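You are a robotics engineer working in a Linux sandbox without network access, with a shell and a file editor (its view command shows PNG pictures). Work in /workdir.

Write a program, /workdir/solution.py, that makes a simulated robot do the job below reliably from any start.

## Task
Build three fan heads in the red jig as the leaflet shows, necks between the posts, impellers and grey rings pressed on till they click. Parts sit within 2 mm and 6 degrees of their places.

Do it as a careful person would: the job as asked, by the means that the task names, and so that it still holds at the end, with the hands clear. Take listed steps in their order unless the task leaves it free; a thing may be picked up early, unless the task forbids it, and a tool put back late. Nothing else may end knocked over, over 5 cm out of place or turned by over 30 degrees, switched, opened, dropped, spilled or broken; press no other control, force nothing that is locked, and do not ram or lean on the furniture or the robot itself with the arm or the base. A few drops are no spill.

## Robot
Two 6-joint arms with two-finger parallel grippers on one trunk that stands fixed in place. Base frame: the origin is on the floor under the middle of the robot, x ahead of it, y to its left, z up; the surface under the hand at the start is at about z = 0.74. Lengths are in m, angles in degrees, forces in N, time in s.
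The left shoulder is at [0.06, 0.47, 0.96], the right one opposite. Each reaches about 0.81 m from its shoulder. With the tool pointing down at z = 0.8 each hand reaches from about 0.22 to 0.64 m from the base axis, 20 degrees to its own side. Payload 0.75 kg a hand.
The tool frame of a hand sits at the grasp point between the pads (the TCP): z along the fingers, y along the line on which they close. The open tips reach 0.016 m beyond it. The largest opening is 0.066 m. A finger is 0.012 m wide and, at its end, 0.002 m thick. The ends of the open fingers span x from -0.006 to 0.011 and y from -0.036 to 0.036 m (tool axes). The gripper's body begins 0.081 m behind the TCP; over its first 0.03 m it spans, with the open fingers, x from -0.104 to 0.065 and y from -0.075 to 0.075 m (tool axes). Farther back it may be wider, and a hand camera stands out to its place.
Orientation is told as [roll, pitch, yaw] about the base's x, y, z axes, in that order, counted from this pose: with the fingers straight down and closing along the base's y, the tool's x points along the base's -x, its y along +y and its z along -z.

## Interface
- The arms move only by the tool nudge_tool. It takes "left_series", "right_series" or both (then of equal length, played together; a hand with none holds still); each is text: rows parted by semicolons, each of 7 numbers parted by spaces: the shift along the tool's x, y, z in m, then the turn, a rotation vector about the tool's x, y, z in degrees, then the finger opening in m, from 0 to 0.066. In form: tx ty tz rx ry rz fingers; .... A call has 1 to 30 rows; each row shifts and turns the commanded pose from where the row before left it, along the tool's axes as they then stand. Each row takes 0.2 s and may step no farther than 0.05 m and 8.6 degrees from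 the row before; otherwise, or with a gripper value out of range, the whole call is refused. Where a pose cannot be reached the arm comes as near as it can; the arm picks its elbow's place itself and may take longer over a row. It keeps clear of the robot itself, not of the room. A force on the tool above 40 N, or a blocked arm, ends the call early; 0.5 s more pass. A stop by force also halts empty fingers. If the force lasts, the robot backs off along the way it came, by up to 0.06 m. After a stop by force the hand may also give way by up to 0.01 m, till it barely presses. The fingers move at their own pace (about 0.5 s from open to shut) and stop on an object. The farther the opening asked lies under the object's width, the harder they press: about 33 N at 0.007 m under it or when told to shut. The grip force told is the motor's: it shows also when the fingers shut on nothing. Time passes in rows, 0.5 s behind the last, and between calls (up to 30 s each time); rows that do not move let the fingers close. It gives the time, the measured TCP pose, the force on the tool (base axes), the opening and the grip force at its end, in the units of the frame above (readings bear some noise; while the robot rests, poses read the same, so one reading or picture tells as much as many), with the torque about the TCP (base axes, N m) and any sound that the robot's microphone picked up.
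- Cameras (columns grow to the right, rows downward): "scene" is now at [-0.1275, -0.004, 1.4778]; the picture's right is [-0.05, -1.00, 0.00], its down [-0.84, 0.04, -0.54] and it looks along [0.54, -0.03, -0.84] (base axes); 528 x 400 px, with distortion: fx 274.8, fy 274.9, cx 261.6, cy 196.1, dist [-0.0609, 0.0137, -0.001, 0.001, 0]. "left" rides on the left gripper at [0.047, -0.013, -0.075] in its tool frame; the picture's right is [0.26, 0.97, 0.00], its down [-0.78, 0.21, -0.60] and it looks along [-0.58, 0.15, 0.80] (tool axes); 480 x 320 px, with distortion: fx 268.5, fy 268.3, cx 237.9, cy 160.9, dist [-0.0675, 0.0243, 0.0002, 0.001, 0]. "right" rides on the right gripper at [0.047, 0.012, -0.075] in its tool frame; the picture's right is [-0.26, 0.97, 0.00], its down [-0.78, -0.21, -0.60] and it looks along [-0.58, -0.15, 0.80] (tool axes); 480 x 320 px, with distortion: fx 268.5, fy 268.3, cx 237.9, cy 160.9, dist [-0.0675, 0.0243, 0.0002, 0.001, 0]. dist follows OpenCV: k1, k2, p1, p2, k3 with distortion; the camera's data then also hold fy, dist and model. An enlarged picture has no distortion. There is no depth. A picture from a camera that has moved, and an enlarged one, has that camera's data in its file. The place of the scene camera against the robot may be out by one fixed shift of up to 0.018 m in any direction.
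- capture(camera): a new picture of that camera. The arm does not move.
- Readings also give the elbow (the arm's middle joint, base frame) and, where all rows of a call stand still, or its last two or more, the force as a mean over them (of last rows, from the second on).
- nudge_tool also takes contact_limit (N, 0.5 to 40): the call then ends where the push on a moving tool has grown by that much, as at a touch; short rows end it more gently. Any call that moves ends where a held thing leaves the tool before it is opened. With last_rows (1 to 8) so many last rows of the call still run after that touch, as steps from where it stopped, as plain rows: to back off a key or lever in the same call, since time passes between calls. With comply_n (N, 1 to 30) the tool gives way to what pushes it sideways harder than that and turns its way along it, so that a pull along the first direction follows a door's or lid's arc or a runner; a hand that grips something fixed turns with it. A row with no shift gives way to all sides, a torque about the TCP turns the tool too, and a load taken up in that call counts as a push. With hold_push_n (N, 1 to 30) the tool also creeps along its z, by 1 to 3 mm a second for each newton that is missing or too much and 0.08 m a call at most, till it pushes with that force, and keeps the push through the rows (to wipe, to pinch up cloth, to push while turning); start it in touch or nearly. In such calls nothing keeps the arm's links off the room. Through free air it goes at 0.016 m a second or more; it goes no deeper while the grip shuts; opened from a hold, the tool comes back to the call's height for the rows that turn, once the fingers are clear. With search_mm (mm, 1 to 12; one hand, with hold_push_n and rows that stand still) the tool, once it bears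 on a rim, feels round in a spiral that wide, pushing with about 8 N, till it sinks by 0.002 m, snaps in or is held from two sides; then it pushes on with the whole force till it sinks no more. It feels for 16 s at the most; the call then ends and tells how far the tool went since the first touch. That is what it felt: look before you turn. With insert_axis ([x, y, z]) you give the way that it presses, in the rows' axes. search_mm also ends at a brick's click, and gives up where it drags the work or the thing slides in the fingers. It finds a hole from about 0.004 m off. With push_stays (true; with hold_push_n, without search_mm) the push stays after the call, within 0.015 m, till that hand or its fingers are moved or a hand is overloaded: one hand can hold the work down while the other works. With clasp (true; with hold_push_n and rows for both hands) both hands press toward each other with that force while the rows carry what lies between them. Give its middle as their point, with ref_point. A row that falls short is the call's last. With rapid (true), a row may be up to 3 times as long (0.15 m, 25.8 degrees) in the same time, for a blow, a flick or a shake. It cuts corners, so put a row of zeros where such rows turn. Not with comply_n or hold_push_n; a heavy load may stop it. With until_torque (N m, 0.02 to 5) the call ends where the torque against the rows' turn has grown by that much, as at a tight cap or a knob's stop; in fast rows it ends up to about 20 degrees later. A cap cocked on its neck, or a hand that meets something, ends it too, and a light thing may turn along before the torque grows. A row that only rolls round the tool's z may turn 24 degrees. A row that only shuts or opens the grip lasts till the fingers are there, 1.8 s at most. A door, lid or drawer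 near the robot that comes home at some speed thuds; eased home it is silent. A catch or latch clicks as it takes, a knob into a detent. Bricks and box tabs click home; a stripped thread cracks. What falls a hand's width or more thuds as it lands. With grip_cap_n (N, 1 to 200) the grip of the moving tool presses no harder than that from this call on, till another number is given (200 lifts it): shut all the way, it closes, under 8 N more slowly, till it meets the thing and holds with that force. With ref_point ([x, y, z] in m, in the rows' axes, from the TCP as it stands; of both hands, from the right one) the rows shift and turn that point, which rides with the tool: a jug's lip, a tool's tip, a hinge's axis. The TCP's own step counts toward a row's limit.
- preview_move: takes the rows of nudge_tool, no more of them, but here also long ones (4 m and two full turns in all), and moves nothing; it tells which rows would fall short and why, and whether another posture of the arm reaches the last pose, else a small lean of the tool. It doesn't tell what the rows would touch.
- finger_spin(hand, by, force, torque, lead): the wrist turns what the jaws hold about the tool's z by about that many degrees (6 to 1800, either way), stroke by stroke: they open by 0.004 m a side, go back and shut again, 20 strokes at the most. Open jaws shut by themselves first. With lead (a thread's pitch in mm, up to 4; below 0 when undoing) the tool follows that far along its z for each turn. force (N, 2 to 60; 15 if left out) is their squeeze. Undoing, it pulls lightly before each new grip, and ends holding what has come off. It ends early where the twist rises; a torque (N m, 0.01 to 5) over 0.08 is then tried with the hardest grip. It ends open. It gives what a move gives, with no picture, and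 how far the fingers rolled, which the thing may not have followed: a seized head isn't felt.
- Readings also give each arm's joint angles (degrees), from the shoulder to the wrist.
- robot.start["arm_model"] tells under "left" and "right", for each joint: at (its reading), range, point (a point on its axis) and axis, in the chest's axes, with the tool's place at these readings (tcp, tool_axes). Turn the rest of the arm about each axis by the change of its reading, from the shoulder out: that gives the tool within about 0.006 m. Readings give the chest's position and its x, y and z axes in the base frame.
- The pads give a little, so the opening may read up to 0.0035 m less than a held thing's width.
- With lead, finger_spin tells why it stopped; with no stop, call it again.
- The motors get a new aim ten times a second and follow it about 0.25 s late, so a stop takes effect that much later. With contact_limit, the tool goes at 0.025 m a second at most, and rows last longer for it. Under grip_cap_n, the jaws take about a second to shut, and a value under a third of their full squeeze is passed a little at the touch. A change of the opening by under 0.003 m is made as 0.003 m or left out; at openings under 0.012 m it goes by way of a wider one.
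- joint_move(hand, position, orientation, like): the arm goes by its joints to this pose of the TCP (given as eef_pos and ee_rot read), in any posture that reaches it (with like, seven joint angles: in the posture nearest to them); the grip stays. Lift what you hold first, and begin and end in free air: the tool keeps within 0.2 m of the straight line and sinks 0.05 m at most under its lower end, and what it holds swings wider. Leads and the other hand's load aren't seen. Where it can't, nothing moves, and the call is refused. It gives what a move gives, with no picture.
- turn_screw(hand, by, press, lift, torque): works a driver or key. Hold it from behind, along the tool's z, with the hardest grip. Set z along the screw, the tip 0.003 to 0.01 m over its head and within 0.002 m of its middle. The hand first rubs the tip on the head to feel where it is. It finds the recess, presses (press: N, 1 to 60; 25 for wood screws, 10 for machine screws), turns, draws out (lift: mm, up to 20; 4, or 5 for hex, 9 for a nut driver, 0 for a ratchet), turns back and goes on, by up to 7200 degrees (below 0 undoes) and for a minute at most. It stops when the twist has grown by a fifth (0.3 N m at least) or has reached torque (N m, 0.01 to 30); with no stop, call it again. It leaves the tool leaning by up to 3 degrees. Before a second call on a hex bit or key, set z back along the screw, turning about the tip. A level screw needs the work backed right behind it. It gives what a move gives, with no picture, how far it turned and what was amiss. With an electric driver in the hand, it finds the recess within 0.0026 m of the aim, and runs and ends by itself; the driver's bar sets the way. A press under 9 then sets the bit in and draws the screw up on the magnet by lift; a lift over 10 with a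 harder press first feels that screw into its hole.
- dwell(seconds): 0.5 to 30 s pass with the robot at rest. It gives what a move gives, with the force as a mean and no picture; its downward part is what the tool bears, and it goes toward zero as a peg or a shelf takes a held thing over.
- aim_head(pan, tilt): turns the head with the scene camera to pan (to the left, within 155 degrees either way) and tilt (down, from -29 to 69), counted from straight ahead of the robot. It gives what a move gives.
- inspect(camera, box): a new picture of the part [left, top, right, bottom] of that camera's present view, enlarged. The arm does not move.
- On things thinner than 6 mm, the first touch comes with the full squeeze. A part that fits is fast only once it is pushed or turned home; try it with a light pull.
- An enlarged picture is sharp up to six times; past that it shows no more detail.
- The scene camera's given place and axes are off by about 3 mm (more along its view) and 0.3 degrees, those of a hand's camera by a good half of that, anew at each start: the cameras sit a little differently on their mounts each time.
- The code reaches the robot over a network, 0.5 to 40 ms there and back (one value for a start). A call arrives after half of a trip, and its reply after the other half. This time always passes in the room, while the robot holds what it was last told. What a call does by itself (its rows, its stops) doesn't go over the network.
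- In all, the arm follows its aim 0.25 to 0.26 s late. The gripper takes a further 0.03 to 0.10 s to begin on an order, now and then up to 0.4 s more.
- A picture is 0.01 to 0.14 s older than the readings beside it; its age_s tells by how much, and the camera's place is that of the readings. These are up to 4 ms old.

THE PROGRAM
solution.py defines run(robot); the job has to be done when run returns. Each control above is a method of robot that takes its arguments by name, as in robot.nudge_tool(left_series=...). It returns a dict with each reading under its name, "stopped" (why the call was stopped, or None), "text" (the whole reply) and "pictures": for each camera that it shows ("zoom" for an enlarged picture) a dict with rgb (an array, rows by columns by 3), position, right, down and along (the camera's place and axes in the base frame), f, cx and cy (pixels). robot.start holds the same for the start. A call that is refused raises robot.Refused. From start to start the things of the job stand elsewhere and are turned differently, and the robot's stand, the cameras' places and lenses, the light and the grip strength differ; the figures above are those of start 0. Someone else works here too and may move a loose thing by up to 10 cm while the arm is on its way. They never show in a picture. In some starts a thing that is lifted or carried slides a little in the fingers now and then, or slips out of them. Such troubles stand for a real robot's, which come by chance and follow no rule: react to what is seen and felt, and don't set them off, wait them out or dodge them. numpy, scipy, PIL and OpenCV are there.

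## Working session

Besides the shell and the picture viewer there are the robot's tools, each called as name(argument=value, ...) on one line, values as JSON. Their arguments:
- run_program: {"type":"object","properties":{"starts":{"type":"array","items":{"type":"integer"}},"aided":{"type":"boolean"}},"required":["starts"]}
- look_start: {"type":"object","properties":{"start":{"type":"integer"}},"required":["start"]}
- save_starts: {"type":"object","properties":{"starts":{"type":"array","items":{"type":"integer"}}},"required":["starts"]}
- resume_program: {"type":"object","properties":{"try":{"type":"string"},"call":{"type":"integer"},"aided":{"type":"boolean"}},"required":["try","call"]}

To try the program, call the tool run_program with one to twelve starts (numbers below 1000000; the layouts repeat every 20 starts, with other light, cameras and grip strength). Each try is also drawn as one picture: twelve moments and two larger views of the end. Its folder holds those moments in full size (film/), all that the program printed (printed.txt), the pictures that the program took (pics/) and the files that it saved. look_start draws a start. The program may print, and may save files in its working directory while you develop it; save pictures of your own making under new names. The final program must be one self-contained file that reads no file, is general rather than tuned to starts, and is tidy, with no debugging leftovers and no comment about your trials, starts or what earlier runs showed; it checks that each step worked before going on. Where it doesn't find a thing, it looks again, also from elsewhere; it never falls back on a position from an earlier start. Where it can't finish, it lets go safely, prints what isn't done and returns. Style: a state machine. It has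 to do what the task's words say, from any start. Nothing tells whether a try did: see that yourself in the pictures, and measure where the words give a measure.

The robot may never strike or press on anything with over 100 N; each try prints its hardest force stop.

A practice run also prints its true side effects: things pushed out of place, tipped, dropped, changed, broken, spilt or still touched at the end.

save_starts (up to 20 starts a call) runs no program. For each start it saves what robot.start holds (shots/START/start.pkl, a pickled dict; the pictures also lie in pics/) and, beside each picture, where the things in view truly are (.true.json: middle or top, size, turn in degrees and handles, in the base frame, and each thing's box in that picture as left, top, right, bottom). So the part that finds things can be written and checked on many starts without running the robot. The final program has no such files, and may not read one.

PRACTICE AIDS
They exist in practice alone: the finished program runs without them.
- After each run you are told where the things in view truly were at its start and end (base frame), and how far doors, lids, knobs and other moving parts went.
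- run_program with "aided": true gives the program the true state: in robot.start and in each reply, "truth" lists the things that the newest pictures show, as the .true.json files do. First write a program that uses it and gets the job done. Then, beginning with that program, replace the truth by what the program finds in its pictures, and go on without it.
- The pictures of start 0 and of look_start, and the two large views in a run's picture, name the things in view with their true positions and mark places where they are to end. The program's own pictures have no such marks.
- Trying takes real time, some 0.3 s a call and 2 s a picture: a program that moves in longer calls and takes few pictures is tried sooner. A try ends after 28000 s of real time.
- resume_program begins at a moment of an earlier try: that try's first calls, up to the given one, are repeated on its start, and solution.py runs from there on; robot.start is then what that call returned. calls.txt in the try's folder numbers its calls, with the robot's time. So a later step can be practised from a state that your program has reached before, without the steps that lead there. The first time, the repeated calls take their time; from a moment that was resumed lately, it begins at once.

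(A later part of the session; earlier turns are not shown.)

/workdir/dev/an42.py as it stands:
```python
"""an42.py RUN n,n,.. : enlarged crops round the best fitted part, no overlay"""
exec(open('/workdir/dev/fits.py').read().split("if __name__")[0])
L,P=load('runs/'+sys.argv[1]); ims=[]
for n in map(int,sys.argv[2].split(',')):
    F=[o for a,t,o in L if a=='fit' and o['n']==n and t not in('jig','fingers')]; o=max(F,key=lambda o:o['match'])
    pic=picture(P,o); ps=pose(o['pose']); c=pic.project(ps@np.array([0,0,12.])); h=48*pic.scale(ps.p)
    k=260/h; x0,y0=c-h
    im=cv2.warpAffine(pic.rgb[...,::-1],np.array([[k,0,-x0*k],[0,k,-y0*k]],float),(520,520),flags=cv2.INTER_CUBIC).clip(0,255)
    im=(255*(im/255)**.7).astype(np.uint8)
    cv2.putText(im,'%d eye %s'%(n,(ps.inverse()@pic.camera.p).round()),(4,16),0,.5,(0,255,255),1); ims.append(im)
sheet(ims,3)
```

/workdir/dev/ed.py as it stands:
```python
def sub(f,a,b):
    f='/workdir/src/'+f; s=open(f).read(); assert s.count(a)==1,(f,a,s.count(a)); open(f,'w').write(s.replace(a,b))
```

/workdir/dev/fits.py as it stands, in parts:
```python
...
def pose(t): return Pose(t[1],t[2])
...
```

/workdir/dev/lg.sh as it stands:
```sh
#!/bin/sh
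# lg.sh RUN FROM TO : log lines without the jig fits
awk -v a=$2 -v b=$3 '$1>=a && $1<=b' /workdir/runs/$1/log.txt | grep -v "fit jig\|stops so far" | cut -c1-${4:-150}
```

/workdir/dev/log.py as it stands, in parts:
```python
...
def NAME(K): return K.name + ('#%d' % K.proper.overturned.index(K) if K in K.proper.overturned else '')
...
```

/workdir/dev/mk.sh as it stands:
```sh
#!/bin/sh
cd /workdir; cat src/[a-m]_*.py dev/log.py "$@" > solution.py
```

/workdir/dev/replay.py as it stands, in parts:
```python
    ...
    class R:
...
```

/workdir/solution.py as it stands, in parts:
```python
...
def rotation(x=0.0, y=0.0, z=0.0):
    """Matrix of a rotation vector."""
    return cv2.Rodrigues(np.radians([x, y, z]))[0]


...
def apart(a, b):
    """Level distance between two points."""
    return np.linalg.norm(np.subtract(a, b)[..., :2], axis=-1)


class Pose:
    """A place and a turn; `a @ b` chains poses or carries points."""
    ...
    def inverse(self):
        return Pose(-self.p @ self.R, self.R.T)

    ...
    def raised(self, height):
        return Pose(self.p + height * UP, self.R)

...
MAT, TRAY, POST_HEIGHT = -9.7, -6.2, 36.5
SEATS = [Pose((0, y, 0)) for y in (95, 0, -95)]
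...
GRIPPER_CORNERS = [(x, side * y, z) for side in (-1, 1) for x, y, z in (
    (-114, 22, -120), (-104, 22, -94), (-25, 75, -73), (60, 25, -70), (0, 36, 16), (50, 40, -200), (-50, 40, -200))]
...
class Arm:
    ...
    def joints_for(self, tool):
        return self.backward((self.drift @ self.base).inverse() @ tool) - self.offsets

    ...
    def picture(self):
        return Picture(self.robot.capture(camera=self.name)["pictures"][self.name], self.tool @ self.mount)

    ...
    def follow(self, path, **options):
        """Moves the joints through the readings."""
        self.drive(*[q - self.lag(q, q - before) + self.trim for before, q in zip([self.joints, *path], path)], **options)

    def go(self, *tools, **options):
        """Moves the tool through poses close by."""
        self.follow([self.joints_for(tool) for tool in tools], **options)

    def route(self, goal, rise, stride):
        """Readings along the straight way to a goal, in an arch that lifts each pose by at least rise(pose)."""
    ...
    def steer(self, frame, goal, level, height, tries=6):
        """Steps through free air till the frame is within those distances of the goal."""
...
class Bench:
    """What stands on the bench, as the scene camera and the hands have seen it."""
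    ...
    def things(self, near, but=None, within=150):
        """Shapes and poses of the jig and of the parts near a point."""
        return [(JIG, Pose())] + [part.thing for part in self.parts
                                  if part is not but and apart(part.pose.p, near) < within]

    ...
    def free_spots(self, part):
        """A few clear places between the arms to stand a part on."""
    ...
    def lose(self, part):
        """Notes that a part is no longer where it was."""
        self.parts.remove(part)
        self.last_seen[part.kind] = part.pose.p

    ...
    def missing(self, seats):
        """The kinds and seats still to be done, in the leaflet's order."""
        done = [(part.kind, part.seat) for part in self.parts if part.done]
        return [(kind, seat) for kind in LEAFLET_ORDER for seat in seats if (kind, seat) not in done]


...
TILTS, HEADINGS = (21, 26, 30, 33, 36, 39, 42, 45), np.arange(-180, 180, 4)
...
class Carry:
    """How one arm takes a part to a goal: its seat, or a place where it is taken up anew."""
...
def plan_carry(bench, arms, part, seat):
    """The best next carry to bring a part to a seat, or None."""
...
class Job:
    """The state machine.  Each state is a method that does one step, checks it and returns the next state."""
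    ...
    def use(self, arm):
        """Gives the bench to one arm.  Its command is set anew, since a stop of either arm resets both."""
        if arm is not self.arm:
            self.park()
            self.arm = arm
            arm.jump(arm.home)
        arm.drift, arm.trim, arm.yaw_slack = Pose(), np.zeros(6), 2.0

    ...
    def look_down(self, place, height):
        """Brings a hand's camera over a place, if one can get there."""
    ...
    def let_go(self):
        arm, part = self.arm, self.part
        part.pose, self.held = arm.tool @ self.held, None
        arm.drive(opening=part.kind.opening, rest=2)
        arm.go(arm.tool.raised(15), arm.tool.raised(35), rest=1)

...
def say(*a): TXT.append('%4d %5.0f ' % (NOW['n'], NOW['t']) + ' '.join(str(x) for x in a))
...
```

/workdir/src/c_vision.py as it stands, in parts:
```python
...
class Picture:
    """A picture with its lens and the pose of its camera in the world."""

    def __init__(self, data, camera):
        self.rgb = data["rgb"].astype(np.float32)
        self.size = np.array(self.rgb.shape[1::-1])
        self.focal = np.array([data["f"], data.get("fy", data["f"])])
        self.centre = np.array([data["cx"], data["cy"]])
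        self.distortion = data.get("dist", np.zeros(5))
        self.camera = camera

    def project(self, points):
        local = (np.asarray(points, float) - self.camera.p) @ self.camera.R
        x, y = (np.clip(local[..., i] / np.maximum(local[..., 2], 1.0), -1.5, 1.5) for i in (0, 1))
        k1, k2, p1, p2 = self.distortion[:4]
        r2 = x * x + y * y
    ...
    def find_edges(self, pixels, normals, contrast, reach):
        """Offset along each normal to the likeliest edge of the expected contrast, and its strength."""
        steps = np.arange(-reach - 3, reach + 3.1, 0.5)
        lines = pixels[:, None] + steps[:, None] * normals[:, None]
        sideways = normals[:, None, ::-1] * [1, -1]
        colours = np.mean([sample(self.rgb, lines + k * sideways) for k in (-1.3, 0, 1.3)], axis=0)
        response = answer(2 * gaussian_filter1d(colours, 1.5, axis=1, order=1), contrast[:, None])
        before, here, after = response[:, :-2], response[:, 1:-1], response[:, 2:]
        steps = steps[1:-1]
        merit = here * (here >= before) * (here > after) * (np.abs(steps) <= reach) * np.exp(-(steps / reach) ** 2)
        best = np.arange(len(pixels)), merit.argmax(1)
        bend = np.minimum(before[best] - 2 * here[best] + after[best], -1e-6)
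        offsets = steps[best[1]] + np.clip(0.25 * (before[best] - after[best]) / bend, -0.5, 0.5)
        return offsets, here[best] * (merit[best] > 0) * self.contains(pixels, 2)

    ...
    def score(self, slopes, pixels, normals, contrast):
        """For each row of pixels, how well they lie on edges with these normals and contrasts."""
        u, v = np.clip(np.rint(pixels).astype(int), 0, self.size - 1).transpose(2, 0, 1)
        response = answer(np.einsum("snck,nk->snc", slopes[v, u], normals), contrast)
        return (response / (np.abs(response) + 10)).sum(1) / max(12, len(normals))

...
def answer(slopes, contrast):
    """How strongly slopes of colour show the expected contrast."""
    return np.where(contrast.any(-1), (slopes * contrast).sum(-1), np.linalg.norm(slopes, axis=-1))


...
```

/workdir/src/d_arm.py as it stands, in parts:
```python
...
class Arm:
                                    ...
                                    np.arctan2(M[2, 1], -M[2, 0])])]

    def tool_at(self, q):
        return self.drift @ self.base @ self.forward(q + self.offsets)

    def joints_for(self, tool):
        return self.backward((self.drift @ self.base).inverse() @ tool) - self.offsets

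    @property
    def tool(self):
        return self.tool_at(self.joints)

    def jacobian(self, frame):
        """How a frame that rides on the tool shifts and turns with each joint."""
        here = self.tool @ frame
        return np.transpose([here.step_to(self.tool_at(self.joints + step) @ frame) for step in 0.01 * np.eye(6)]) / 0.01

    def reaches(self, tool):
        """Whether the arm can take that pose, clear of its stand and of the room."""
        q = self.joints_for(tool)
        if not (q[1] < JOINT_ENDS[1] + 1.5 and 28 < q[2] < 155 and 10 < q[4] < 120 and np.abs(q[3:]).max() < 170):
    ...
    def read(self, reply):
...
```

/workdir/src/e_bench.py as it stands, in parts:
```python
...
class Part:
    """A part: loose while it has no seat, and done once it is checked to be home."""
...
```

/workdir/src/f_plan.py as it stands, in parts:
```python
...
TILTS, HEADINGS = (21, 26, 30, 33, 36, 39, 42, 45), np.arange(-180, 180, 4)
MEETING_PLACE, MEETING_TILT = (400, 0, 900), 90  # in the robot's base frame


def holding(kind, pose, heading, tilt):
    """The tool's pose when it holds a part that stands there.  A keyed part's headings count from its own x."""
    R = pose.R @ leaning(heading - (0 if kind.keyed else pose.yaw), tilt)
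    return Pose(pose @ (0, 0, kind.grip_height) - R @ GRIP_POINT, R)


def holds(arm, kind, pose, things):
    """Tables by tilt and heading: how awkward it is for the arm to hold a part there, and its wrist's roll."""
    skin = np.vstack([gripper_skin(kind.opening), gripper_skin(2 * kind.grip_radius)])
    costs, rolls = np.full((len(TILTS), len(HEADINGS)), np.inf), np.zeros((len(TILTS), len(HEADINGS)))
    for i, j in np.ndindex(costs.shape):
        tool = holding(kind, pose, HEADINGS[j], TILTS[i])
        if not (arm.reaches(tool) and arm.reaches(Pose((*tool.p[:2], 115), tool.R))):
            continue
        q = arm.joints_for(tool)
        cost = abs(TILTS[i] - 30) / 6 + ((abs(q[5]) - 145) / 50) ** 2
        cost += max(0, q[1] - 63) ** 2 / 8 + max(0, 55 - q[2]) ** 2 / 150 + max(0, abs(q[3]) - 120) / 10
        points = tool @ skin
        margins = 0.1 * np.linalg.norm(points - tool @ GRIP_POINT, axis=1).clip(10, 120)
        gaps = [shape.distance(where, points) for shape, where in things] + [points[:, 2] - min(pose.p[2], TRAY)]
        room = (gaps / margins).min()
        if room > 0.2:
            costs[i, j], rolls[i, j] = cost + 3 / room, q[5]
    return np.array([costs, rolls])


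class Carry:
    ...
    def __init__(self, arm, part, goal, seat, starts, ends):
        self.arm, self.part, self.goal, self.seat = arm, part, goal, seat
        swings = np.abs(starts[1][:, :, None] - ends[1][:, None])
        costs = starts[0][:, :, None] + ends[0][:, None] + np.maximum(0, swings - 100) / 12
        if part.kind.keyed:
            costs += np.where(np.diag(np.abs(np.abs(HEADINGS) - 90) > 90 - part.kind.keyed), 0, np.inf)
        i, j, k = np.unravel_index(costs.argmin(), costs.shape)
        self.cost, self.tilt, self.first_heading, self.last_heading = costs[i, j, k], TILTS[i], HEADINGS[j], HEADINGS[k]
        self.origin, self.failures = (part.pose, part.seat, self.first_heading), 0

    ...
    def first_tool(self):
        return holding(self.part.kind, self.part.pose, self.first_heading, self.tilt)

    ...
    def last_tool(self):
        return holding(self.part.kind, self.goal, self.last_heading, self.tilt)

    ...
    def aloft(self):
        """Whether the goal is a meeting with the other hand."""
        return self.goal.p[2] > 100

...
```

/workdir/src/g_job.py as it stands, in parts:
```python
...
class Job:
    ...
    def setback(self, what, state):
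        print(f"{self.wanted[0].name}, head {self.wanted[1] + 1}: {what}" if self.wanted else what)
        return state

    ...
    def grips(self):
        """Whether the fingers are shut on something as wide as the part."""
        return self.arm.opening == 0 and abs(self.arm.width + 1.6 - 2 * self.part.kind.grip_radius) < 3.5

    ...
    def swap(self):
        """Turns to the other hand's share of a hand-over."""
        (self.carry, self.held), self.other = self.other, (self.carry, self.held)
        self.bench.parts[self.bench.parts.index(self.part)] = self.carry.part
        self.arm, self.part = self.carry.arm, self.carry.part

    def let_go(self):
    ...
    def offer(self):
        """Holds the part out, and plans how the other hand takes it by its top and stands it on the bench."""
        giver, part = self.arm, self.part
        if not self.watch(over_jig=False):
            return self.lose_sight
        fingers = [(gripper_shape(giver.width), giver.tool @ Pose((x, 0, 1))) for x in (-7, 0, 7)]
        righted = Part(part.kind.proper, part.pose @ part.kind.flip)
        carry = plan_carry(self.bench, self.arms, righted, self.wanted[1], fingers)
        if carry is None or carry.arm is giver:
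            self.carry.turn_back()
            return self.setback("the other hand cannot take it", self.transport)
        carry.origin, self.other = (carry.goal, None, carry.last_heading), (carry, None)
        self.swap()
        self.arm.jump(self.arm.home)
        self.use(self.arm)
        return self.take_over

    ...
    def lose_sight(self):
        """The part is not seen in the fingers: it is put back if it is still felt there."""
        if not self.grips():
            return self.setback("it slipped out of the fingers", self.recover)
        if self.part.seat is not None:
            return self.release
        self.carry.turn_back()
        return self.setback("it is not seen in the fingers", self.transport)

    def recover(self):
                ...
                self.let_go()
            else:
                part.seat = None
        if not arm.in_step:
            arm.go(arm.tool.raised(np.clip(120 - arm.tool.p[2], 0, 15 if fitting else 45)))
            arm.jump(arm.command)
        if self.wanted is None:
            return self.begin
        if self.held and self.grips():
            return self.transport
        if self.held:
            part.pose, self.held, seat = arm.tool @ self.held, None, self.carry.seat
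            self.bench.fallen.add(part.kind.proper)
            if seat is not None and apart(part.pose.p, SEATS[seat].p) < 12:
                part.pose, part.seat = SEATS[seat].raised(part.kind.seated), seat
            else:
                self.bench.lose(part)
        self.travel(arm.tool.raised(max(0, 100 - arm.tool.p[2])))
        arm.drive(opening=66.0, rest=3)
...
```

```bash
cd /workdir && python3 - <<'EOF'
exec(open('/workdir/dev/ed.py').read())
sub('f_plan.py','''def holds(arm''','''def offers(arm, tool, top):
    """Whether the hand holds a part out, with its top toward the other arm, and leaves that one the room above."""
    ahead, left, up = tool.R[:, 2]
    return arm.side * top[1] < 0 and arm.side * left < -0.3 and ahead > -0.6 * up


def holds(arm''')
sub('f_plan.py','''        if not (arm.reaches(tool)''','''        if kind is not kind.proper and pose.p[2] > ALOFT and not offers(arm, tool, (pose @ kind.flip).R[:, 2]):
            continue
        if not (arm.reaches(tool)''')
sub('f_plan.py','''self.goal.p[2] > 100''','''self.goal.p[2] > ALOFT''')
sub('f_plan.py','''# in the robot's base frame
''','''# in the robot's base frame
ALOFT = 100  # a part is this high only at a meeting of the hands
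''')
EOF
(OMP_NUM_THREADS=1 python3 dev/an44.py 400,900,90 >/tmp/o1.txt & OMP_NUM_THREADS=1 python3 dev/an44.py 440,890,90 > /tmp/o2.txt; wait; cut -c1-170 /tmp/o1.txt; cut -d'|' -f2 /tmp/o2.txt)
```

```text
400,900,90
r grille right t30 h  76/ -48 c 3.3 z150 q [ 47.  27. 110. 138.  31. 163.] | left  t30 h 108/ -48 c10.4 q [-36.  34.  91. -78.  54.  93.] 3s
r grille right t26 h  60/ -48 c 4.9 z150 q [ 46.  29. 110. 135.  36. 165.] | left  t30 h 104/ -48 c10.4 q [-37.  33.  92. -79.  51.  98.] 3s
motor    right t21 h  -4/  -4 c 4.5 z144 q [  64.   27.   95.  -65.   30. -160.] | left  t30 h 136/ -48 c10.8 q [-33.  42.  81. -78.  71.  70.] 4s
motor    right t30 h  -4/  -4 c12.9 z144 q [  61.   25.  102.  -87.   18. -140.] | left  t30 h 140/ -48 c10.7 q [-32.  44.  80. -79.  73.  66.] 4s
motor    left  t26 h-176/-176 c10.4 z-10 q [-48.  49.  75. -32.  55. -82.] 2s
motor    right t30 h   0/   0 c 5.0 z144 q [  60.   25.  101.  -78.   17. -153.] | left  t30 h 136/ -48 c10.6 q [-33.  42.  81. -78.  71.  70.] 4s
impeller right t30 h  76/ -48 c 4.2 z150 q [ 48.  27. 109. 138.  30. 163.] | left  t30 h  76/ -48 c 6.5 q [-41.  27. 104. -96.  35. 137.] 3s
impeller right t26 h  60/ -48 c 5.8 z150 q [ 46.  29. 109. 135.  36. 165.] | left  t30 h  80/ -48 c 6.5 q [-40.  27. 103. -92.  37. 130.] 3s
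barrel   right t30 h  48/  48 c 3.8 z150 q [ 49.  28. 111. 147.  33. 151.] | left  t30 h -12/ -12 c 5.7 q [-39.  26. 106. -95.  38. 135.] 6s
barrel   right t30 h-140/-140 c 4.0 z150 q [ 47.  27. 109. 135.  30. 168.] | left  t30 h-124/-124 c11.9 q [-31.  45.  80. -79.  77.  63.] 6s
barrel   right t30 h  -4/  -4 c 3.5 z150 q [ 47.  27. 109. 137.  30. 166.] | left  t30 h  -4/  -4 c 9.6 q [ -45.   25.  117. -145.   37. -149.] 6s
barrel   right t30 h 132/ 132 c 3.4 z150 q [ 48.  27. 109. 138.  30. 163.] | left  t30 h -40/ -40 c 8.5 q [-31.  43.  82. -78.  74.  68.] 6s
barrel   right t26 h   4/   4 c 2.4 z140 q [  67.   30.  105. -115.   40. -127.] | left  t30 h -28/ -28 c 6.7 q [-35.  32.  94. -78.  54.  97.] 4s
barrel   right t30 h   0/   0 c11.5 z140 q [  65.   30.  108. -126.   40. -114.] | left  t30 h -28/ -28 c 6.6 q [-35.  32.  94. -78.  54.  97.] 4s
barrel   left  t30 h-176/-176 c 8.9 z-10 q [-47.  48.  76. -36.  57. -79.] 3s
barrel   right t30 h   4/   4 c 5.0 z140 q [  65.   29.  107. -123.   37. -120.] | left  t30 h -28/ -28 c 6.6 q [-35.  32.  94. -78.  54.  97.] 4s
 carrier right t30 h  76/ -48 c 3.3 z150 q [ 47.  27. 110. 138.  31. 163.] | left  t30 h  96/ -48 c 6.5 q [-38.  31.  96. -82.  47. 107.] 3s
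 carrier right t26 h  60/ -48 c 4.8 z150 q [ 46.  29. 110. 135.  36. 165.] | left  t30 h  96/ -48 c 6.5 q [-38.  31.  96. -82.  47. 107.] 3s
rey ring right t30 h  76/ -48 c 4.2 z150 q [ 47.  27. 110. 138.  31. 163.] | left  t30 h 108/ -48 c 9.6 q [-37.  34.  90. -78.  54.  93.] 3s
rey ring right t26 h  60/ -48 c 5.8 z150 q [ 46.  28. 110. 135.  36. 165.] | left  t30 h 100/ -48 c 9.5 q [-38.  32.  94. -80.  49. 102.] 3s
440,890,90
 left  t30 h 108/ -48 c10.6 q [-34.  41.  81. -74.  57.  90.] 3s
 left  t30 h 108/ -48 c10.6 q [-34.  41.  81. -74.  57.  90.] 3s
 left  t30 h 136/ -48 c11.1 q [-30.  50.  69. -75.  74.  65.] 4s
 left  t30 h  92/ -48 c 9.0 q [-35.  35.  90. -79.  47. 109.] 5s
motor    left  t26 h-176/-176 c10.5 z-10 q [-48.  49.  75. -32.  55. -82.] 3s
 left  t30 h 140/ -48 c11.0 q [-30.  51.  67. -76.  76.  62.] 4s
 left  t30 h  72/ -48 c 6.5 q [-38.  32.  98. -95.  36. 139.] 3s
 left  t30 h  76/ -48 c 6.4 q [-38.  32.  96. -91.  38. 132.] 3s
 left  t30 h -12/ -12 c 6.1 q [-36.  31.  98. -89.  40. 131.] 6s
 left  t30 h-124/-124 c12.3 q [-29.  52.  67. -77.  79.  58.] 6s
 left  t30 h  -4/  -4 c 8.7 q [ -41.   30.  110. -137.   37. -155.] 6s
 left  t30 h -40/ -40 c 8.8 q [-29.  50.  69. -76.  77.  63.] 6s
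 left  t30 h -28/ -28 c 6.8 q [-32.  39.  84. -75.  57.  93.] 4s
 left  t30 h -28/ -28 c 6.8 q [-32.  39.  84. -75.  57.  93.] 5s
barrel   left  t30 h-176/-176 c 9.5 z-10 q [-47.  48.  76. -36.  57. -79.] 3s
 left  t30 h -28/ -28 c 6.8 q [-32.  39.  84. -75.  57.  93.] 4s
 left  t30 h  96/ -48 c 6.6 q [-35.  37.  87. -78.  49. 104.] 3s
 left  t30 h  96/ -48 c 6.6 q [-35.  37.  87. -78.  49. 104.] 3s
 left  t30 h 100/ -48 c 9.7 q [-35.  38.  84. -76.  52.  98.] 3s
 left  t30 h  96/ -48 c 9.5 q [-35.  37.  86. -77.  49. 103.] 3s
```

```bash
cd /workdir && cat > dev/x8.py <<'EOF'
# overturn experiment: each part is overturned once on purpose, then righted by the program
import copy
BLIND = True; SEATS_USED = [0, 1]; DONE = set(); PLAN = {}
def fakes(twin):
    T = copy.copy(twin); T.proper, T.overturned, T.seated, T.real = T, [], 70, twin
    F = copy.copy(twin.proper); F.proper, F.flip = T, twin.flip.inverse()
    return F, T
_choose = Job.choose
def _xchoose(s):
    b = s.bench; s.seats = [x for x in s.seats if x in SEATS_USED]
    p = s.part
    if p is not None and hasattr(p.kind, 'real'):
        p.kind = p.kind.real; return overturned(s)
    if p is not None and hasattr(p.kind.proper, 'real'):
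        s.carry = plan_carry(b, s.arms, p, 0); s.use(s.carry.arm); return s.approach
    todo = b.missing(s.seats)
    if todo and todo[0] not in DONE and (not PLAN or todo[0][0] in PLAN):
        DONE.add(todo[0]); s.wanted = kind, seat = todo[0]
        twin = kind.overturned[(seat + FLIP) % len(kind.overturned)]
        s.part = p = min((q for q in b.parts if q.kind is kind and q.seat is None), key=lambda q: apart(q.pose.p, SEATS[seat].p))
        say('=== OVERTURN', NAME(twin))
        if twin.period == 360 and twin.keyed < 10: return lay(s, twin)
        p.kind = fakes(twin)[0]; return s.choose
    return _choose(s)
_xchoose.__name__ = 'choose'; Job.choose = _xchoose
def lay(s, twin):
    b, p = s.bench, s.part; kind = p.kind; things = b.things(p.pose.p, p, 210)
    for arm in s.arms:
        st = holds(arm, kind, p.pose, things)
        if np.isfinite(st[0]).any() and (arm.side > 0) == (p.pose.p[1] > 0): break
    c = st[0] - 3 * np.arange(len(TILTS))[:, None]
    if kind.keyed: c = c + np.where(np.abs(np.abs(HEADINGS) - 90) > 32, 0, np.inf)
    i, j = np.unravel_index(c.argmin(), c.shape)
    s.carry = carry = Carry(arm, p, p.pose, None, st, st); carry.tilt, carry.first_heading, carry.last_heading = TILTS[i], HEADINGS[j], HEADINGS[j]
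    s.use(arm); state = s.approach
    while state.__name__ in ('approach', 'grasp', 'lift'): state = state()
    if not s.held: DONE.discard(s.wanted); return state
    spot = b.free_spots(p)[0]; best = None
    for yaw in range(-180, 180, 10):
        for roll in range(0, 360, 10):
            pose = Pose(spot.p + (0, 0, kind.radius), rotation(z=yaw) @ rotation(y=90) @ rotation(z=roll)) @ Pose((0, 0, -kind.grip_height))
            tool = pose @ s.held.inverse()
            if abs(tool.R[2, 1]) > .12 or tool.R[2, 2] > -.4 or not arm.reaches(tool) or not arm.reaches(tool.raised(70)): continue
            q = arm.joints_for(tool); cost = abs(q[3]) / 60 + max(0, q[1] - 55) + RNG.random() * 1.5
            if best is None or cost < best[0]: best = cost, tool, pose, yaw
    _, tool, pose, yaw = best
    low = min((tool @ GRIPPER_CORNERS)[[0, 1, 2, 3, 5, 6, 7, 8, 9, 10, 12, 13], 2].min() - MAT - 12, (pose @ kind.outline)[:, 2].min() - MAT - 1.5)
    say('lay', TILTS[i], yaw, low)
    arm.go(arm.tool.raised(70)); arm.follow(arm.route(tool.raised(25 - min(0, low)), lambda t: max(0, 100 - t.p[2]), 24), rest=1)
    arm.steer(Pose(), tool.raised(-min(0, low) + 2), 3, 1.5)
    s.let_go(); arm.go(arm.tool.raised(60))
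    p.kind, p.pose = twin, Pose((*(p.pose @ twin.flip.inverse().p * (1, 1, 0))[:2], MAT), rotation(z=yaw))
    p.pose = Pose((*(pose @ (0, 0, -twin.flip.p[0]))[:2], MAT), rotation(z=yaw))
    return overturned(s)
def overturned(s):
    b, p = s.bench, s.part; s.spent[s.wanted] = 0; b.fallen.add(p.kind.proper); NOW['state'] = 'photo'
    say('=== LIES', NAME(p.kind), p.pose.p, p.pose.yaw)
    if not BLIND:
        b.lose(p); b.last_seen[p.kind.proper] = p.pose.p + (30, 20, 60); return s.survey
    for side, d, h in ((60, 60, 125), (0, 32, 85), (120, 32, 85), (240, 32, 85), (0, 0, 60)):
        if s.look_down(p.pose.p + rotation(z=side) @ (d, 0, 0), max(h, h + p.kind.height - 30)):
            pic = s.arm.picture(); fit = _sight(s, pic, [4, 4, 1, 1, 1, 10], 0, 8, 180)
    return s.choose
_sight = Job.sight
def _xsight(s, picture, doubt, *a, **k):
    fit = _sight(s, picture, doubt, *a, **k); kind = s.part.kind
    if (hasattr(kind, 'real') or BLIND and kind.proper is not kind) and NOW['state'] != 'gauge' and fit.match < .45:
        say('    blind'); fit.pose, fit.match = s.part.pose, .6
    return fit
Job.sight = _xsight
_wtl = Bench.ways_to_lie
Bench.ways_to_lie = lambda s, kind: [kind] if BLIND else _wtl(s, kind)
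import random
RNG = random.Random(1); FLIP = 0
EOF
sh dev/mk.sh dev/x5.py dev/x8.py && python3 -c "exec(open('solution.py').read())"
```

```text
(no output)
```

run_program(starts=[77], aided=true)

```text
start 77: the program ran to its end; ended at 554 s after 311 calls; force stops 0; side effects: none; picture: runs/032_start77/film.png
truly, at the start (base frame, m): rear grille middle [0.449, 0.207, 0.752], turned -84.0 degrees; small motor middle [0.423, -0.321, 0.758], turned 25.0 degrees; head barrel middle [0.361, 0.216, 0.762], turned -101.0 degrees; circuit board carrier middle [0.576, -0.344, 0.752], turned 159.0 degrees; rear grille middle [0.458, 0.301, 0.752], turned -61.0 degrees; small motor middle [0.408, -0.409, 0.758], turned 34.0 degrees; head barrel middle [0.367, 0.305, 0.762], turned -95.0 degrees; circuit board carrier middle [0.562, -0.432, 0.752], turned -22.0 degrees; rear grille middle [0.463, 0.389, 0.752], turned 107.0 degrees; small motor middle [0.395, -0.5, 0.758], turned -73.0 degrees; head barrel middle [0.372, 0.393, 0.762], turned -89.0 degrees; circuit board carrier middle [0.547, -0.519, 0.752], turned -76.0 degrees; black impeller middle [0.49, -0.333, 0.752], turned 86.0 degrees; grey front ring middle [0.536, 0.206, 0.75], turned -124.0 degrees; black impeller middle [0.481, -0.422, 0.752], turned 154.0 degrees; grey front ring middle [0.541, 0.292, 0.75], turned -99.0 degrees
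truly, at the end (base frame, m): rear grille middle [0.392, -0.046, 0.748], turned 171.0 degrees; small motor middle [0.423, -0.321, 0.758], turned 25.0 degrees; head barrel middle [0.361, 0.216, 0.762], turned -101.0 degrees; circuit board carrier middle [0.576, -0.344, 0.752], turned 159.0 degrees; rear grille middle [0.458, 0.301, 0.752], turned -61.0 degrees; small motor middle [0.408, -0.409, 0.758], turned 34.0 degrees; head barrel middle [0.367, 0.305, 0.762], turned -95.0 degrees; circuit board carrier middle [0.562, -0.432, 0.752], turned -22.0 degrees; rear grille middle [0.463, 0.389, 0.752], turned 107.0 degrees; small motor middle [0.395, -0.5, 0.758], turned -73.0 degrees; head barrel middle [0.372, 0.393, 0.762], turned -89.0 degrees; circuit board carrier middle [0.547, -0.519, 0.752], turned -76.0 degrees; black impeller middle [0.49, -0.333, 0.752], turned 86.0 degrees; grey front ring middle [0.536, 0.206, 0.75], turned -124.0 degrees; black impeller middle [0.481, -0.422, 0.752], turned 154.0 degrees; grey front ring middle [0.541, 0.292, 0.75], turned -99.0 degrees
rear grille, head 1: [62] the other hand cannot take it
rear grille, head 1: [82] the other hand cannot take it
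rear grille, head 1: [102] the other hand cannot take it
rear grille, head 1: [125] the other hand cannot take it
rear grille, head 1: [148] the other hand cannot take it
rear grille, head 1: [169] the other hand cannot take it
rear grille, head 1: [188] the other hand cannot take it
rear grille, head 1: [209] the other hand cannot take it
rear grille, head 1: [229] the other hand cannot take it
rear grille, head 1: [252] the other hand cannot take it
rear grille, head 1: [273] it slipped out of the fingers
rear grille, head 1: [303] the fingers do not get hold of it
Traceback (most recent call last):
  File "solution.py", line 1674, in run
    try: Job(Logged(robot)).run()
         ~~~~~~~~~~~~~~~~~~~~~~^^
  File "solution.py", line 1047, in run
    state = self.abandon() if self.spent[self.wanted] == PATIENCE else state()
                                                                       ~~~~~^^
  File "solution.py", line 1646, in g
    r = f(s, *a, **k)
  File "solution.py", line 1308, in gauge
    bench.parts.remove(part)
    ~~~~~~~~~~~~~~~~~~^^^^^^
ValueError: list.remove(x): x not in list
real 573 cpu 92 calls 311
```

```bash
cd /workdir && sh dev/lg.sh 032_start77 40 84 | cut -c1-190 | head -40; echo ...; sh dev/lg.sh 032_start77 255 312 | cut -c1-190 | grep -v "      fit" | head -50; python3 dev/fits.py runs/032_start77 60,62,82 3 1.1 best
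```

```text
  45    93    FOUND 18 Counter({'ring': 3, 'ille': 3, 'rier': 3, 'rrel': 3, 'otor': 3, 'ller': 3}) [('grey ring', array([ 43., 266.,  -6.])), ('grey r
  45    93 SEARCH
  45    93 === OVERTURN rear grille#0
  46   115 APPROACH left rear grille [-43.5 267.8  -6.2] lie0 seat None t30 h-116/48 c7
  49   123       fit rear grille 0.79/353 [-1.8 -0.4 -0.3 -0.  -0.3  0.4]
  49   123 GRASP
  51   124       fit rear grille 0.75/353 [-0.2 -0.1  0.   0.  -0.1 -0.1]
  57   129 LIFT w 54.699999999999996 e [-1.   1.5 -1.3  0.3  0.1  1.2]
  59   130       fit rear grille 0.72/337 [ 1.1 -1.   1.  -0.   0.3 -0.1]
  59   130     watch True slide [ 1.1 -1.   1.  -0.   0.3 -0.1]
  59   130 TRANSPORT
  61   138 OFFER
  62   138       fit rear grille 0.49/337 [-0.2  0.3  0.   0.8  0.  -0.3]
  62   138       fit rear grille 0.53/338 [-0.7  0.5 -0.5  2.6  0.2 -3.7]
  62   138       fit rear grille 0.14/345 [ 0.2 13.4  1.4 -5.7  5.8 15.7]
  62   138       fit rear grille 0.28/344 [-1.7 10.4  0.2 -3.8  1.   1. ]
  62   138     watch True slide [-0.2  0.3  0.   0.8  0.  -0.3]
  62   138 ### SETBACK the other hand cannot take it
  62   138 TRANSPORT
  64   149 PUT_DOWN
  65   149       fit rear grille 0.70/336 [-0.2 -0.4 -0.   0.5 -0.3  0.1]
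  65   149     watch True slide [-0.2 -0.4 -0.   0.5 -0.3  0.1]
  67   150     push 2.5 f [-4.8  1.3  5. ]
  69   153 APPROACH left rear grille [-45.3 268.1  -6.5] lie0 seat None t30 h-120/48 c7
  71   156       fit rear grille 0.84/353 [ 0.3 -0.3 -0.1 -0.1 -0.2  1.3]
  71   156 GRASP
  73   157       fit rear grille 0.73/353 [-0.  -0.1  0.3  0.  -0.1  0.1]
  77   161 LIFT w 52.900000000000006 e [-0.7 -0.1  0.3 -0.1  0.   0.6]
  79   162       fit rear grille 0.71/336 [ 0.4 -0.3 -0.1  0.2 -0.2  0. ]
  79   162     watch True slide [ 0.4 -0.3 -0.1  0.2 -0.2  0. ]
  79   162 TRANSPORT
  81   170 OFFER
  82   170       fit rear grille 0.50/336 [-0.1  0.   0.1  0.5 -0.1 -0.2]
  82   170       fit rear grille 0.51/335 [-0.4  0.2 -0.3  1.5  0.7 -1.7]
  82   170       fit rear grille 0.42/345 [ 3.2  3.1  2.1 -7.3 -2.8 21.8]
  82   170       fit rear grille 0.23/342 [  0.9   6.1   2.3 -10.9   2.    6.3]
  82   170     watch True slide [-0.1  0.   0.1  0.5 -0.1 -0.2]
  82   170 ### SETBACK the other hand cannot take it
  82   170 TRANSPORT
  84   181 PUT_DOWN
...
 255   450     watch True slide [-0.1 -0.2 -0.   0.3  0.3  0. ]
 257   452     push 2.5 f [ 1.5 -0.8  6.7]
 259   455 APPROACH left rear grille [-42.2 265.6  -6.5] lie0 seat None t30 h-116/48 c7
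 261   458 GRASP
 268   464 LIFT w 53.1 e [ 0.2  0.2 -0.   0.   0.   1.1]
 270   464     watch True slide [ 0.3  0.6  0.4 -0.1 -0.3  0. ]
 270   464 TRANSPORT
 272   473 OFFER
 273   473     blind
 273   473     watch False slide [0. 0. 0. 0. 0. 0.]
 273   473 LOSE_SIGHT
 273   473 ### SETBACK it slipped out of the fingers
 273   473 RECOVER
 275   477   !! nudge_tool None ['heard: thud']
 275   477 SURVEY
 288   497    FOUND 17 Counter({'ring': 3, 'rier': 3, 'rrel': 3, 'otor': 3, 'ller': 3, 'ille': 2}) [('rear grille', array([-103.,   14.,   -6.])), ('r
 288   497 ABANDON
 288   497 APPROACH left rear grille [-105.4   51.7  163.5] lie0 seat None t30 h48/52 c4
 293   520     blind
 293   520 GRASP
 295   521     blind
 303   529 ### SETBACK the fingers do not get hold of it
 303   529 GAUGE
 311   554     triangulate rear grille 3 [-110.2   51.4  162.8] tilt 90 proof 0.00
```

View /tmp/a.png

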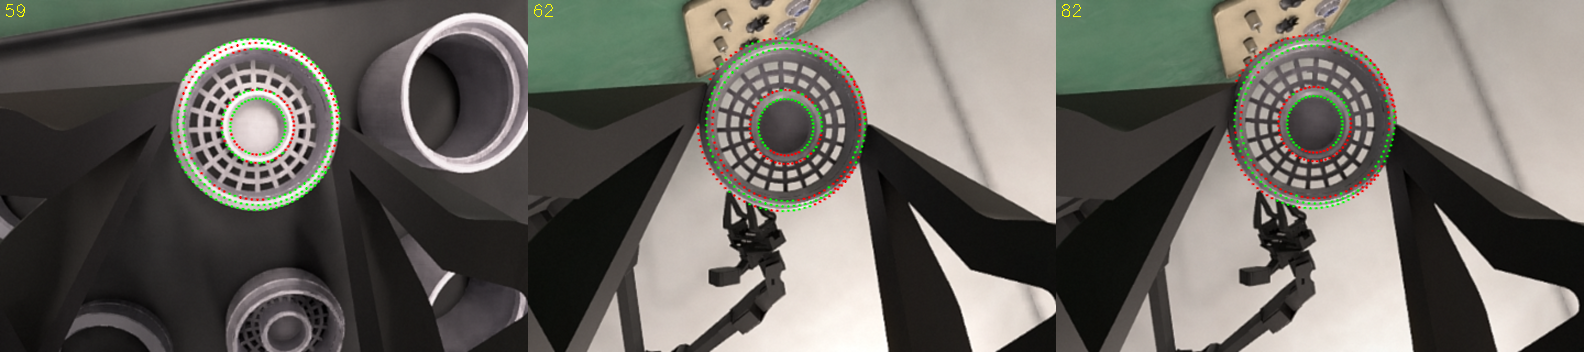

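```bash
cd /workdir && python3 dev/calls.py 032_start77 268 275 | cut -c1-200; python3 dev/calls.py 032_start77 57 64 | cut -c1-200; python3 - <<'EOF'
exec(open('/workdir/dev/ed.py').read())
J='g_job.py'
sub(J,'''        self.bench.parts[self.bench.parts.index(self.part)] = self.carry.part
        self.arm, self.part = self.carry.arm, self.carry.part
''','''        self.arm, self.part.kind = self.carry.arm, self.carry.kind
        if self.held:
            self.part.pose = self.arm.tool @ self.held
''')
sub(J,'''        righted = Part(part.kind.proper, part.pose @ part.kind.flip)
        carry = plan_carry(self.bench, self.arms, righted, self.wanted[1], fingers)
        if carry is None or carry.arm is giver:
''','''        part.kind, part.pose = part.kind.proper, part.pose @ part.kind.flip
        carry = plan_carry(self.bench, self.arms, part, self.wanted[1], fingers)
        if carry is None or carry.arm is giver:
            part.kind = self.carry.kind
''')
sub('f_plan.py','''        self.arm, self.part, self.goal, self.seat = arm, part, goal, seat
''','''        self.arm, self.part, self.kind, self.goal, self.seat = arm, part, part.kind, goal, seat
''')
sub('f_plan.py','holding(self.part.kind, self.part.pose','holding(self.kind, self.part.pose')
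sub('f_plan.py','holding(self.part.kind, self.goal','holding(self.kind, self.goal')
sub('c_vision.py','''    """A picture with its lens and the pose of its camera in the world."""

    def __init__(self, data, camera):
''','''    """A picture with its lens and the pose of its camera in the world.

    downward: whether it shows things from above, the only view in which their contrasts are known.
    """

    def __init__(self, data, camera):
''')
sub('c_vision.py','''        self.camera = camera

''','''        self.camera, self.downward = camera, camera.R[2, 2] < -0.5

''')
sub('c_vision.py','''answer(2 * gaussian_filter1d(colours, 1.5, axis=1, order=1), contrast[:, None])''','''answer(2 * gaussian_filter1d(colours, 1.5, axis=1, order=1), contrast[:, None] * self.downward)''')
sub('c_vision.py','''slopes[v, u], normals), contrast)''','''slopes[v, u], normals), contrast * self.downward)''')
s=open('dev/x8.py').read()
s=s.replace("    p = s.part\n    if p is not None","    p = s.part if s.part in b.parts else None\n    if p is not None")
s=s.replace("    p.kind, p.pose = twin, Pose((*(p.pose @ twin.flip.inverse().p * (1, 1, 0))[:2], MAT), rotation(z=yaw))\n","    p.kind = twin\n")
open('dev/x8.py','w').write(s)
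EOF
sh dev/mk.sh dev/x5.py dev/x8.py
```

```text
268 l [456.1 214.  765. ] [-2.2, 29.4, 61.5] w53.1 f [-4.5, 0.9, 1.4] [20.9 42.3 90.3 36.8 55.4 59.4] 3
269 l [455.8 214.7 787.2] [-1.8, 29.3, 61.7] w53.1 f [6.4, -3.2, -6.7] [20.9 39.6 90.3 35.3 57.8 61.7] 2
271 l [383.2  19.2 914.3] [59.1, -38.0, -137.7] w49.1 f [-4.1, 6.8, 2.6] [ 47.9  23.1 113.3 137.7  27.6 162.7] 30
272 l [383.5  19.2 914.2] [58.9, -38.2, -137.4] w49.1 f [0.7, 0.5, -1.4] [ 47.9  23.1 113.2 137.7  27.5 163.1] 3
274 l [383.7  19.7 912.8] [58.4, -37.8, -137.0] w49.1 f [-2.8, 3.0, -2.6] [ 48.   23.1 113.1 137.4  26.8 163.2] 6
275 l [384.4  20.  913.1] [58.5, -37.8, -136.8] w65.9 f [0.4, -0.4, 0.9] [ 48.   23.1 113.1 137.9  26.8 162.8] 3
57 l [454.9 214.4 766.4] [-2.5, 29.7, 61.3] w54.7 f [-6.2, 2.5, 1.7] [20.7 42.  90.8 37.2 55.3 58.7] 3
58 l [455.  214.5 788.6] [-2.3, 29.7, 61.3] w54.7 f [9.4, -3.3, -5.9] [20.7 39.2 90.8 36.  57.6 60.8] 2
60 l [383.3  19.8 916. ] [59.5, -38.0, -137.8] w54.7 f [-4.4, 6.8, 1.6] [ 47.9  22.9 113.5 138.2  27.9 162.3] 30
61 l [383.8  19.9 916.1] [59.4, -38.3, -137.5] w54.7 f [-0.6, 1.4, -0.4] [ 47.9  22.9 113.5 138.5  27.8 162.4] 3
63 l [453.  214.8 824.1] [-3.2, 29.4, 62.2] w54.0 f [-8.9, 3.3, 1.0] [20.9 34.  92.2 35.  59.3 64.1] 30
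64 l [450.3 216.4 777.2] [-1.9, 29.3, 62.7] w54.0 f [-5.0, 2.0, 2.7] [20.9 39.7 92.6 36.7 55.3 60.7] 3
```

```bash
cd /workdir && python3 - <<'EOF'
exec(open('/workdir/dev/ed.py').read())
J='g_job.py'
sub(J,'''        if not self.grips():
            return self.setback("it slipped''','''        if self.arm.empty:
            return self.setback("it slipped''')
sub(J,'''        if self.held and self.grips():
            return self.transport
''','''        if self.held and not arm.empty:
            return self.transport
''')
sub('d_arm.py','''    def jacobian(''','''    @property
    def empty(self):
        return self.opening > 0 or self.width < 1

    def jacobian(''')
sub(J,'''return self.arm.opening == 0 and abs(''','''return not self.arm.empty and abs(''')
EOF
sh dev/mk.sh dev/x5.py dev/x8.py
```

```text
(no output)
```

run_program(starts=[70], aided=true)

```text
start 70: the program ran to its end; ended at 3388 s after 1595 calls; force stops 0; side effects: none; picture: runs/033_start70/film.png
truly, at the start (base frame, m): rear grille middle [0.57, 0.21, 0.752], turned -84.0 degrees; small motor middle [0.472, -0.244, 0.758], turned 33.0 degrees; head barrel middle [0.482, 0.218, 0.762], turned -101.0 degrees; circuit board carrier middle [0.627, -0.247, 0.752], turned 166.0 degrees; rear grille middle [0.58, 0.303, 0.752], turned -62.0 degrees; small motor middle [0.469, -0.334, 0.758], turned 42.0 degrees; head barrel middle [0.489, 0.307, 0.762], turned -96.0 degrees; circuit board carrier middle [0.625, -0.337, 0.752], turned -15.0 degrees; rear grille middle [0.585, 0.391, 0.752], turned 107.0 degrees; small motor middle [0.467, -0.426, 0.758], turned -66.0 degrees; head barrel middle [0.494, 0.395, 0.762], turned -90.0 degrees; circuit board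 carrier middle [0.62, -0.425, 0.752], turned -68.0 degrees; black impeller middle [0.54, -0.248, 0.752], turned 93.0 degrees; grey front ring middle [0.657, 0.208, 0.75], turned -124.0 degrees; black impeller middle [0.542, -0.337, 0.752], turned 162.0 degrees; grey front ring middle [0.662, 0.294, 0.75], turned -100.0 degrees
truly, at the end (base frame, m): rear grille middle [0.544, 0.085, 0.758], turned -73.0 degrees; head barrel middle [0.533, 0.086, 0.78], turned 90.0 degrees; circuit board carrier middle [0.544, 0.085, 0.799], turned 179.0 degrees; rear grille middle [0.543, -0.01, 0.758], turned -156.0 degrees; small motor middle [0.543, -0.01, 0.767], turned 130.0 degrees; head barrel middle [0.489, 0.307, 0.762], turned -96.0 degrees; circuit board carrier middle [0.625, -0.337, 0.752], turned -15.0 degrees; rear grille middle [0.585, 0.391, 0.752], turned 107.0 degrees; small motor middle [0.467, -0.426, 0.758], turned -66.0 degrees; head barrel middle [0.494, 0.395, 0.762], turned -90.0 degrees; circuit board carrier middle [0.62, -0.425, 0.752], turned -68.0 degrees; black impeller middle [0.407, 0.009, 0.762], turned 0.0 degrees; grey front ring middle [0.542, 0.088, 0.804], turned 145.0 degrees; black impeller middle [0.544, 0.085, 0.782], turned -105.0 degrees; grey front ring middle [0.662, 0.294, 0.75], turned -100.0 degrees; black impeller middle [0.45, 0.004, 0.748], turned 80.0 degrees
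impeller, head 1: [597] a move was cut short: stopped in row 5 (left hand): the held thing left the tool; the commanded pose is now the measured one
impeller, head 1: [606] it slipped out of the fingers
impeller, head 2: [734] a move was cut short: stopped in row 1 (left hand): the held thing left the tool; the commanded pose is now the measured one
impeller, head 2: [743] it slipped out of the fingers
impeller, head 2: [823] none is found within reach
impeller, head 2: [841] none is found within reach
impeller, head 2: [867] none is found within reach
impeller, head 2: [885] none is found within reach
barrel, head 1: [949] a move was cut short: stopped in row 2 (left hand): the held thing left the tool; the commanded pose is now the measured one
barrel, head 1: [950] a move was cut short: stopped in row 1 (left hand): the held thing left the tool; the commanded pose is now the measured one
grey ring, head 1: [1297] it does not look home
grey ring, head 1: [1345] it does not look home
grey ring, head 1: [1387] it does not look home
grey ring, head 1: [1435] it does not look home
grey ring, head 1: [1486] it does not look home
grey ring, head 1: [1528] it does not look home
grey ring, head 1: [1557] it does not look home
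grey ring, head 1: [1565] it is not where it should be
Not done: rear grille of head 3, motor of head 3, impeller of head 2, impeller of head 3, barrel of head 2, barrel of head 3, circuit board carrier of head 2, circuit board carrier of head 3, grey ring of head 1, grey ring of head 2, grey ring of head 3
real 3633 cpu 865 calls 1595
```

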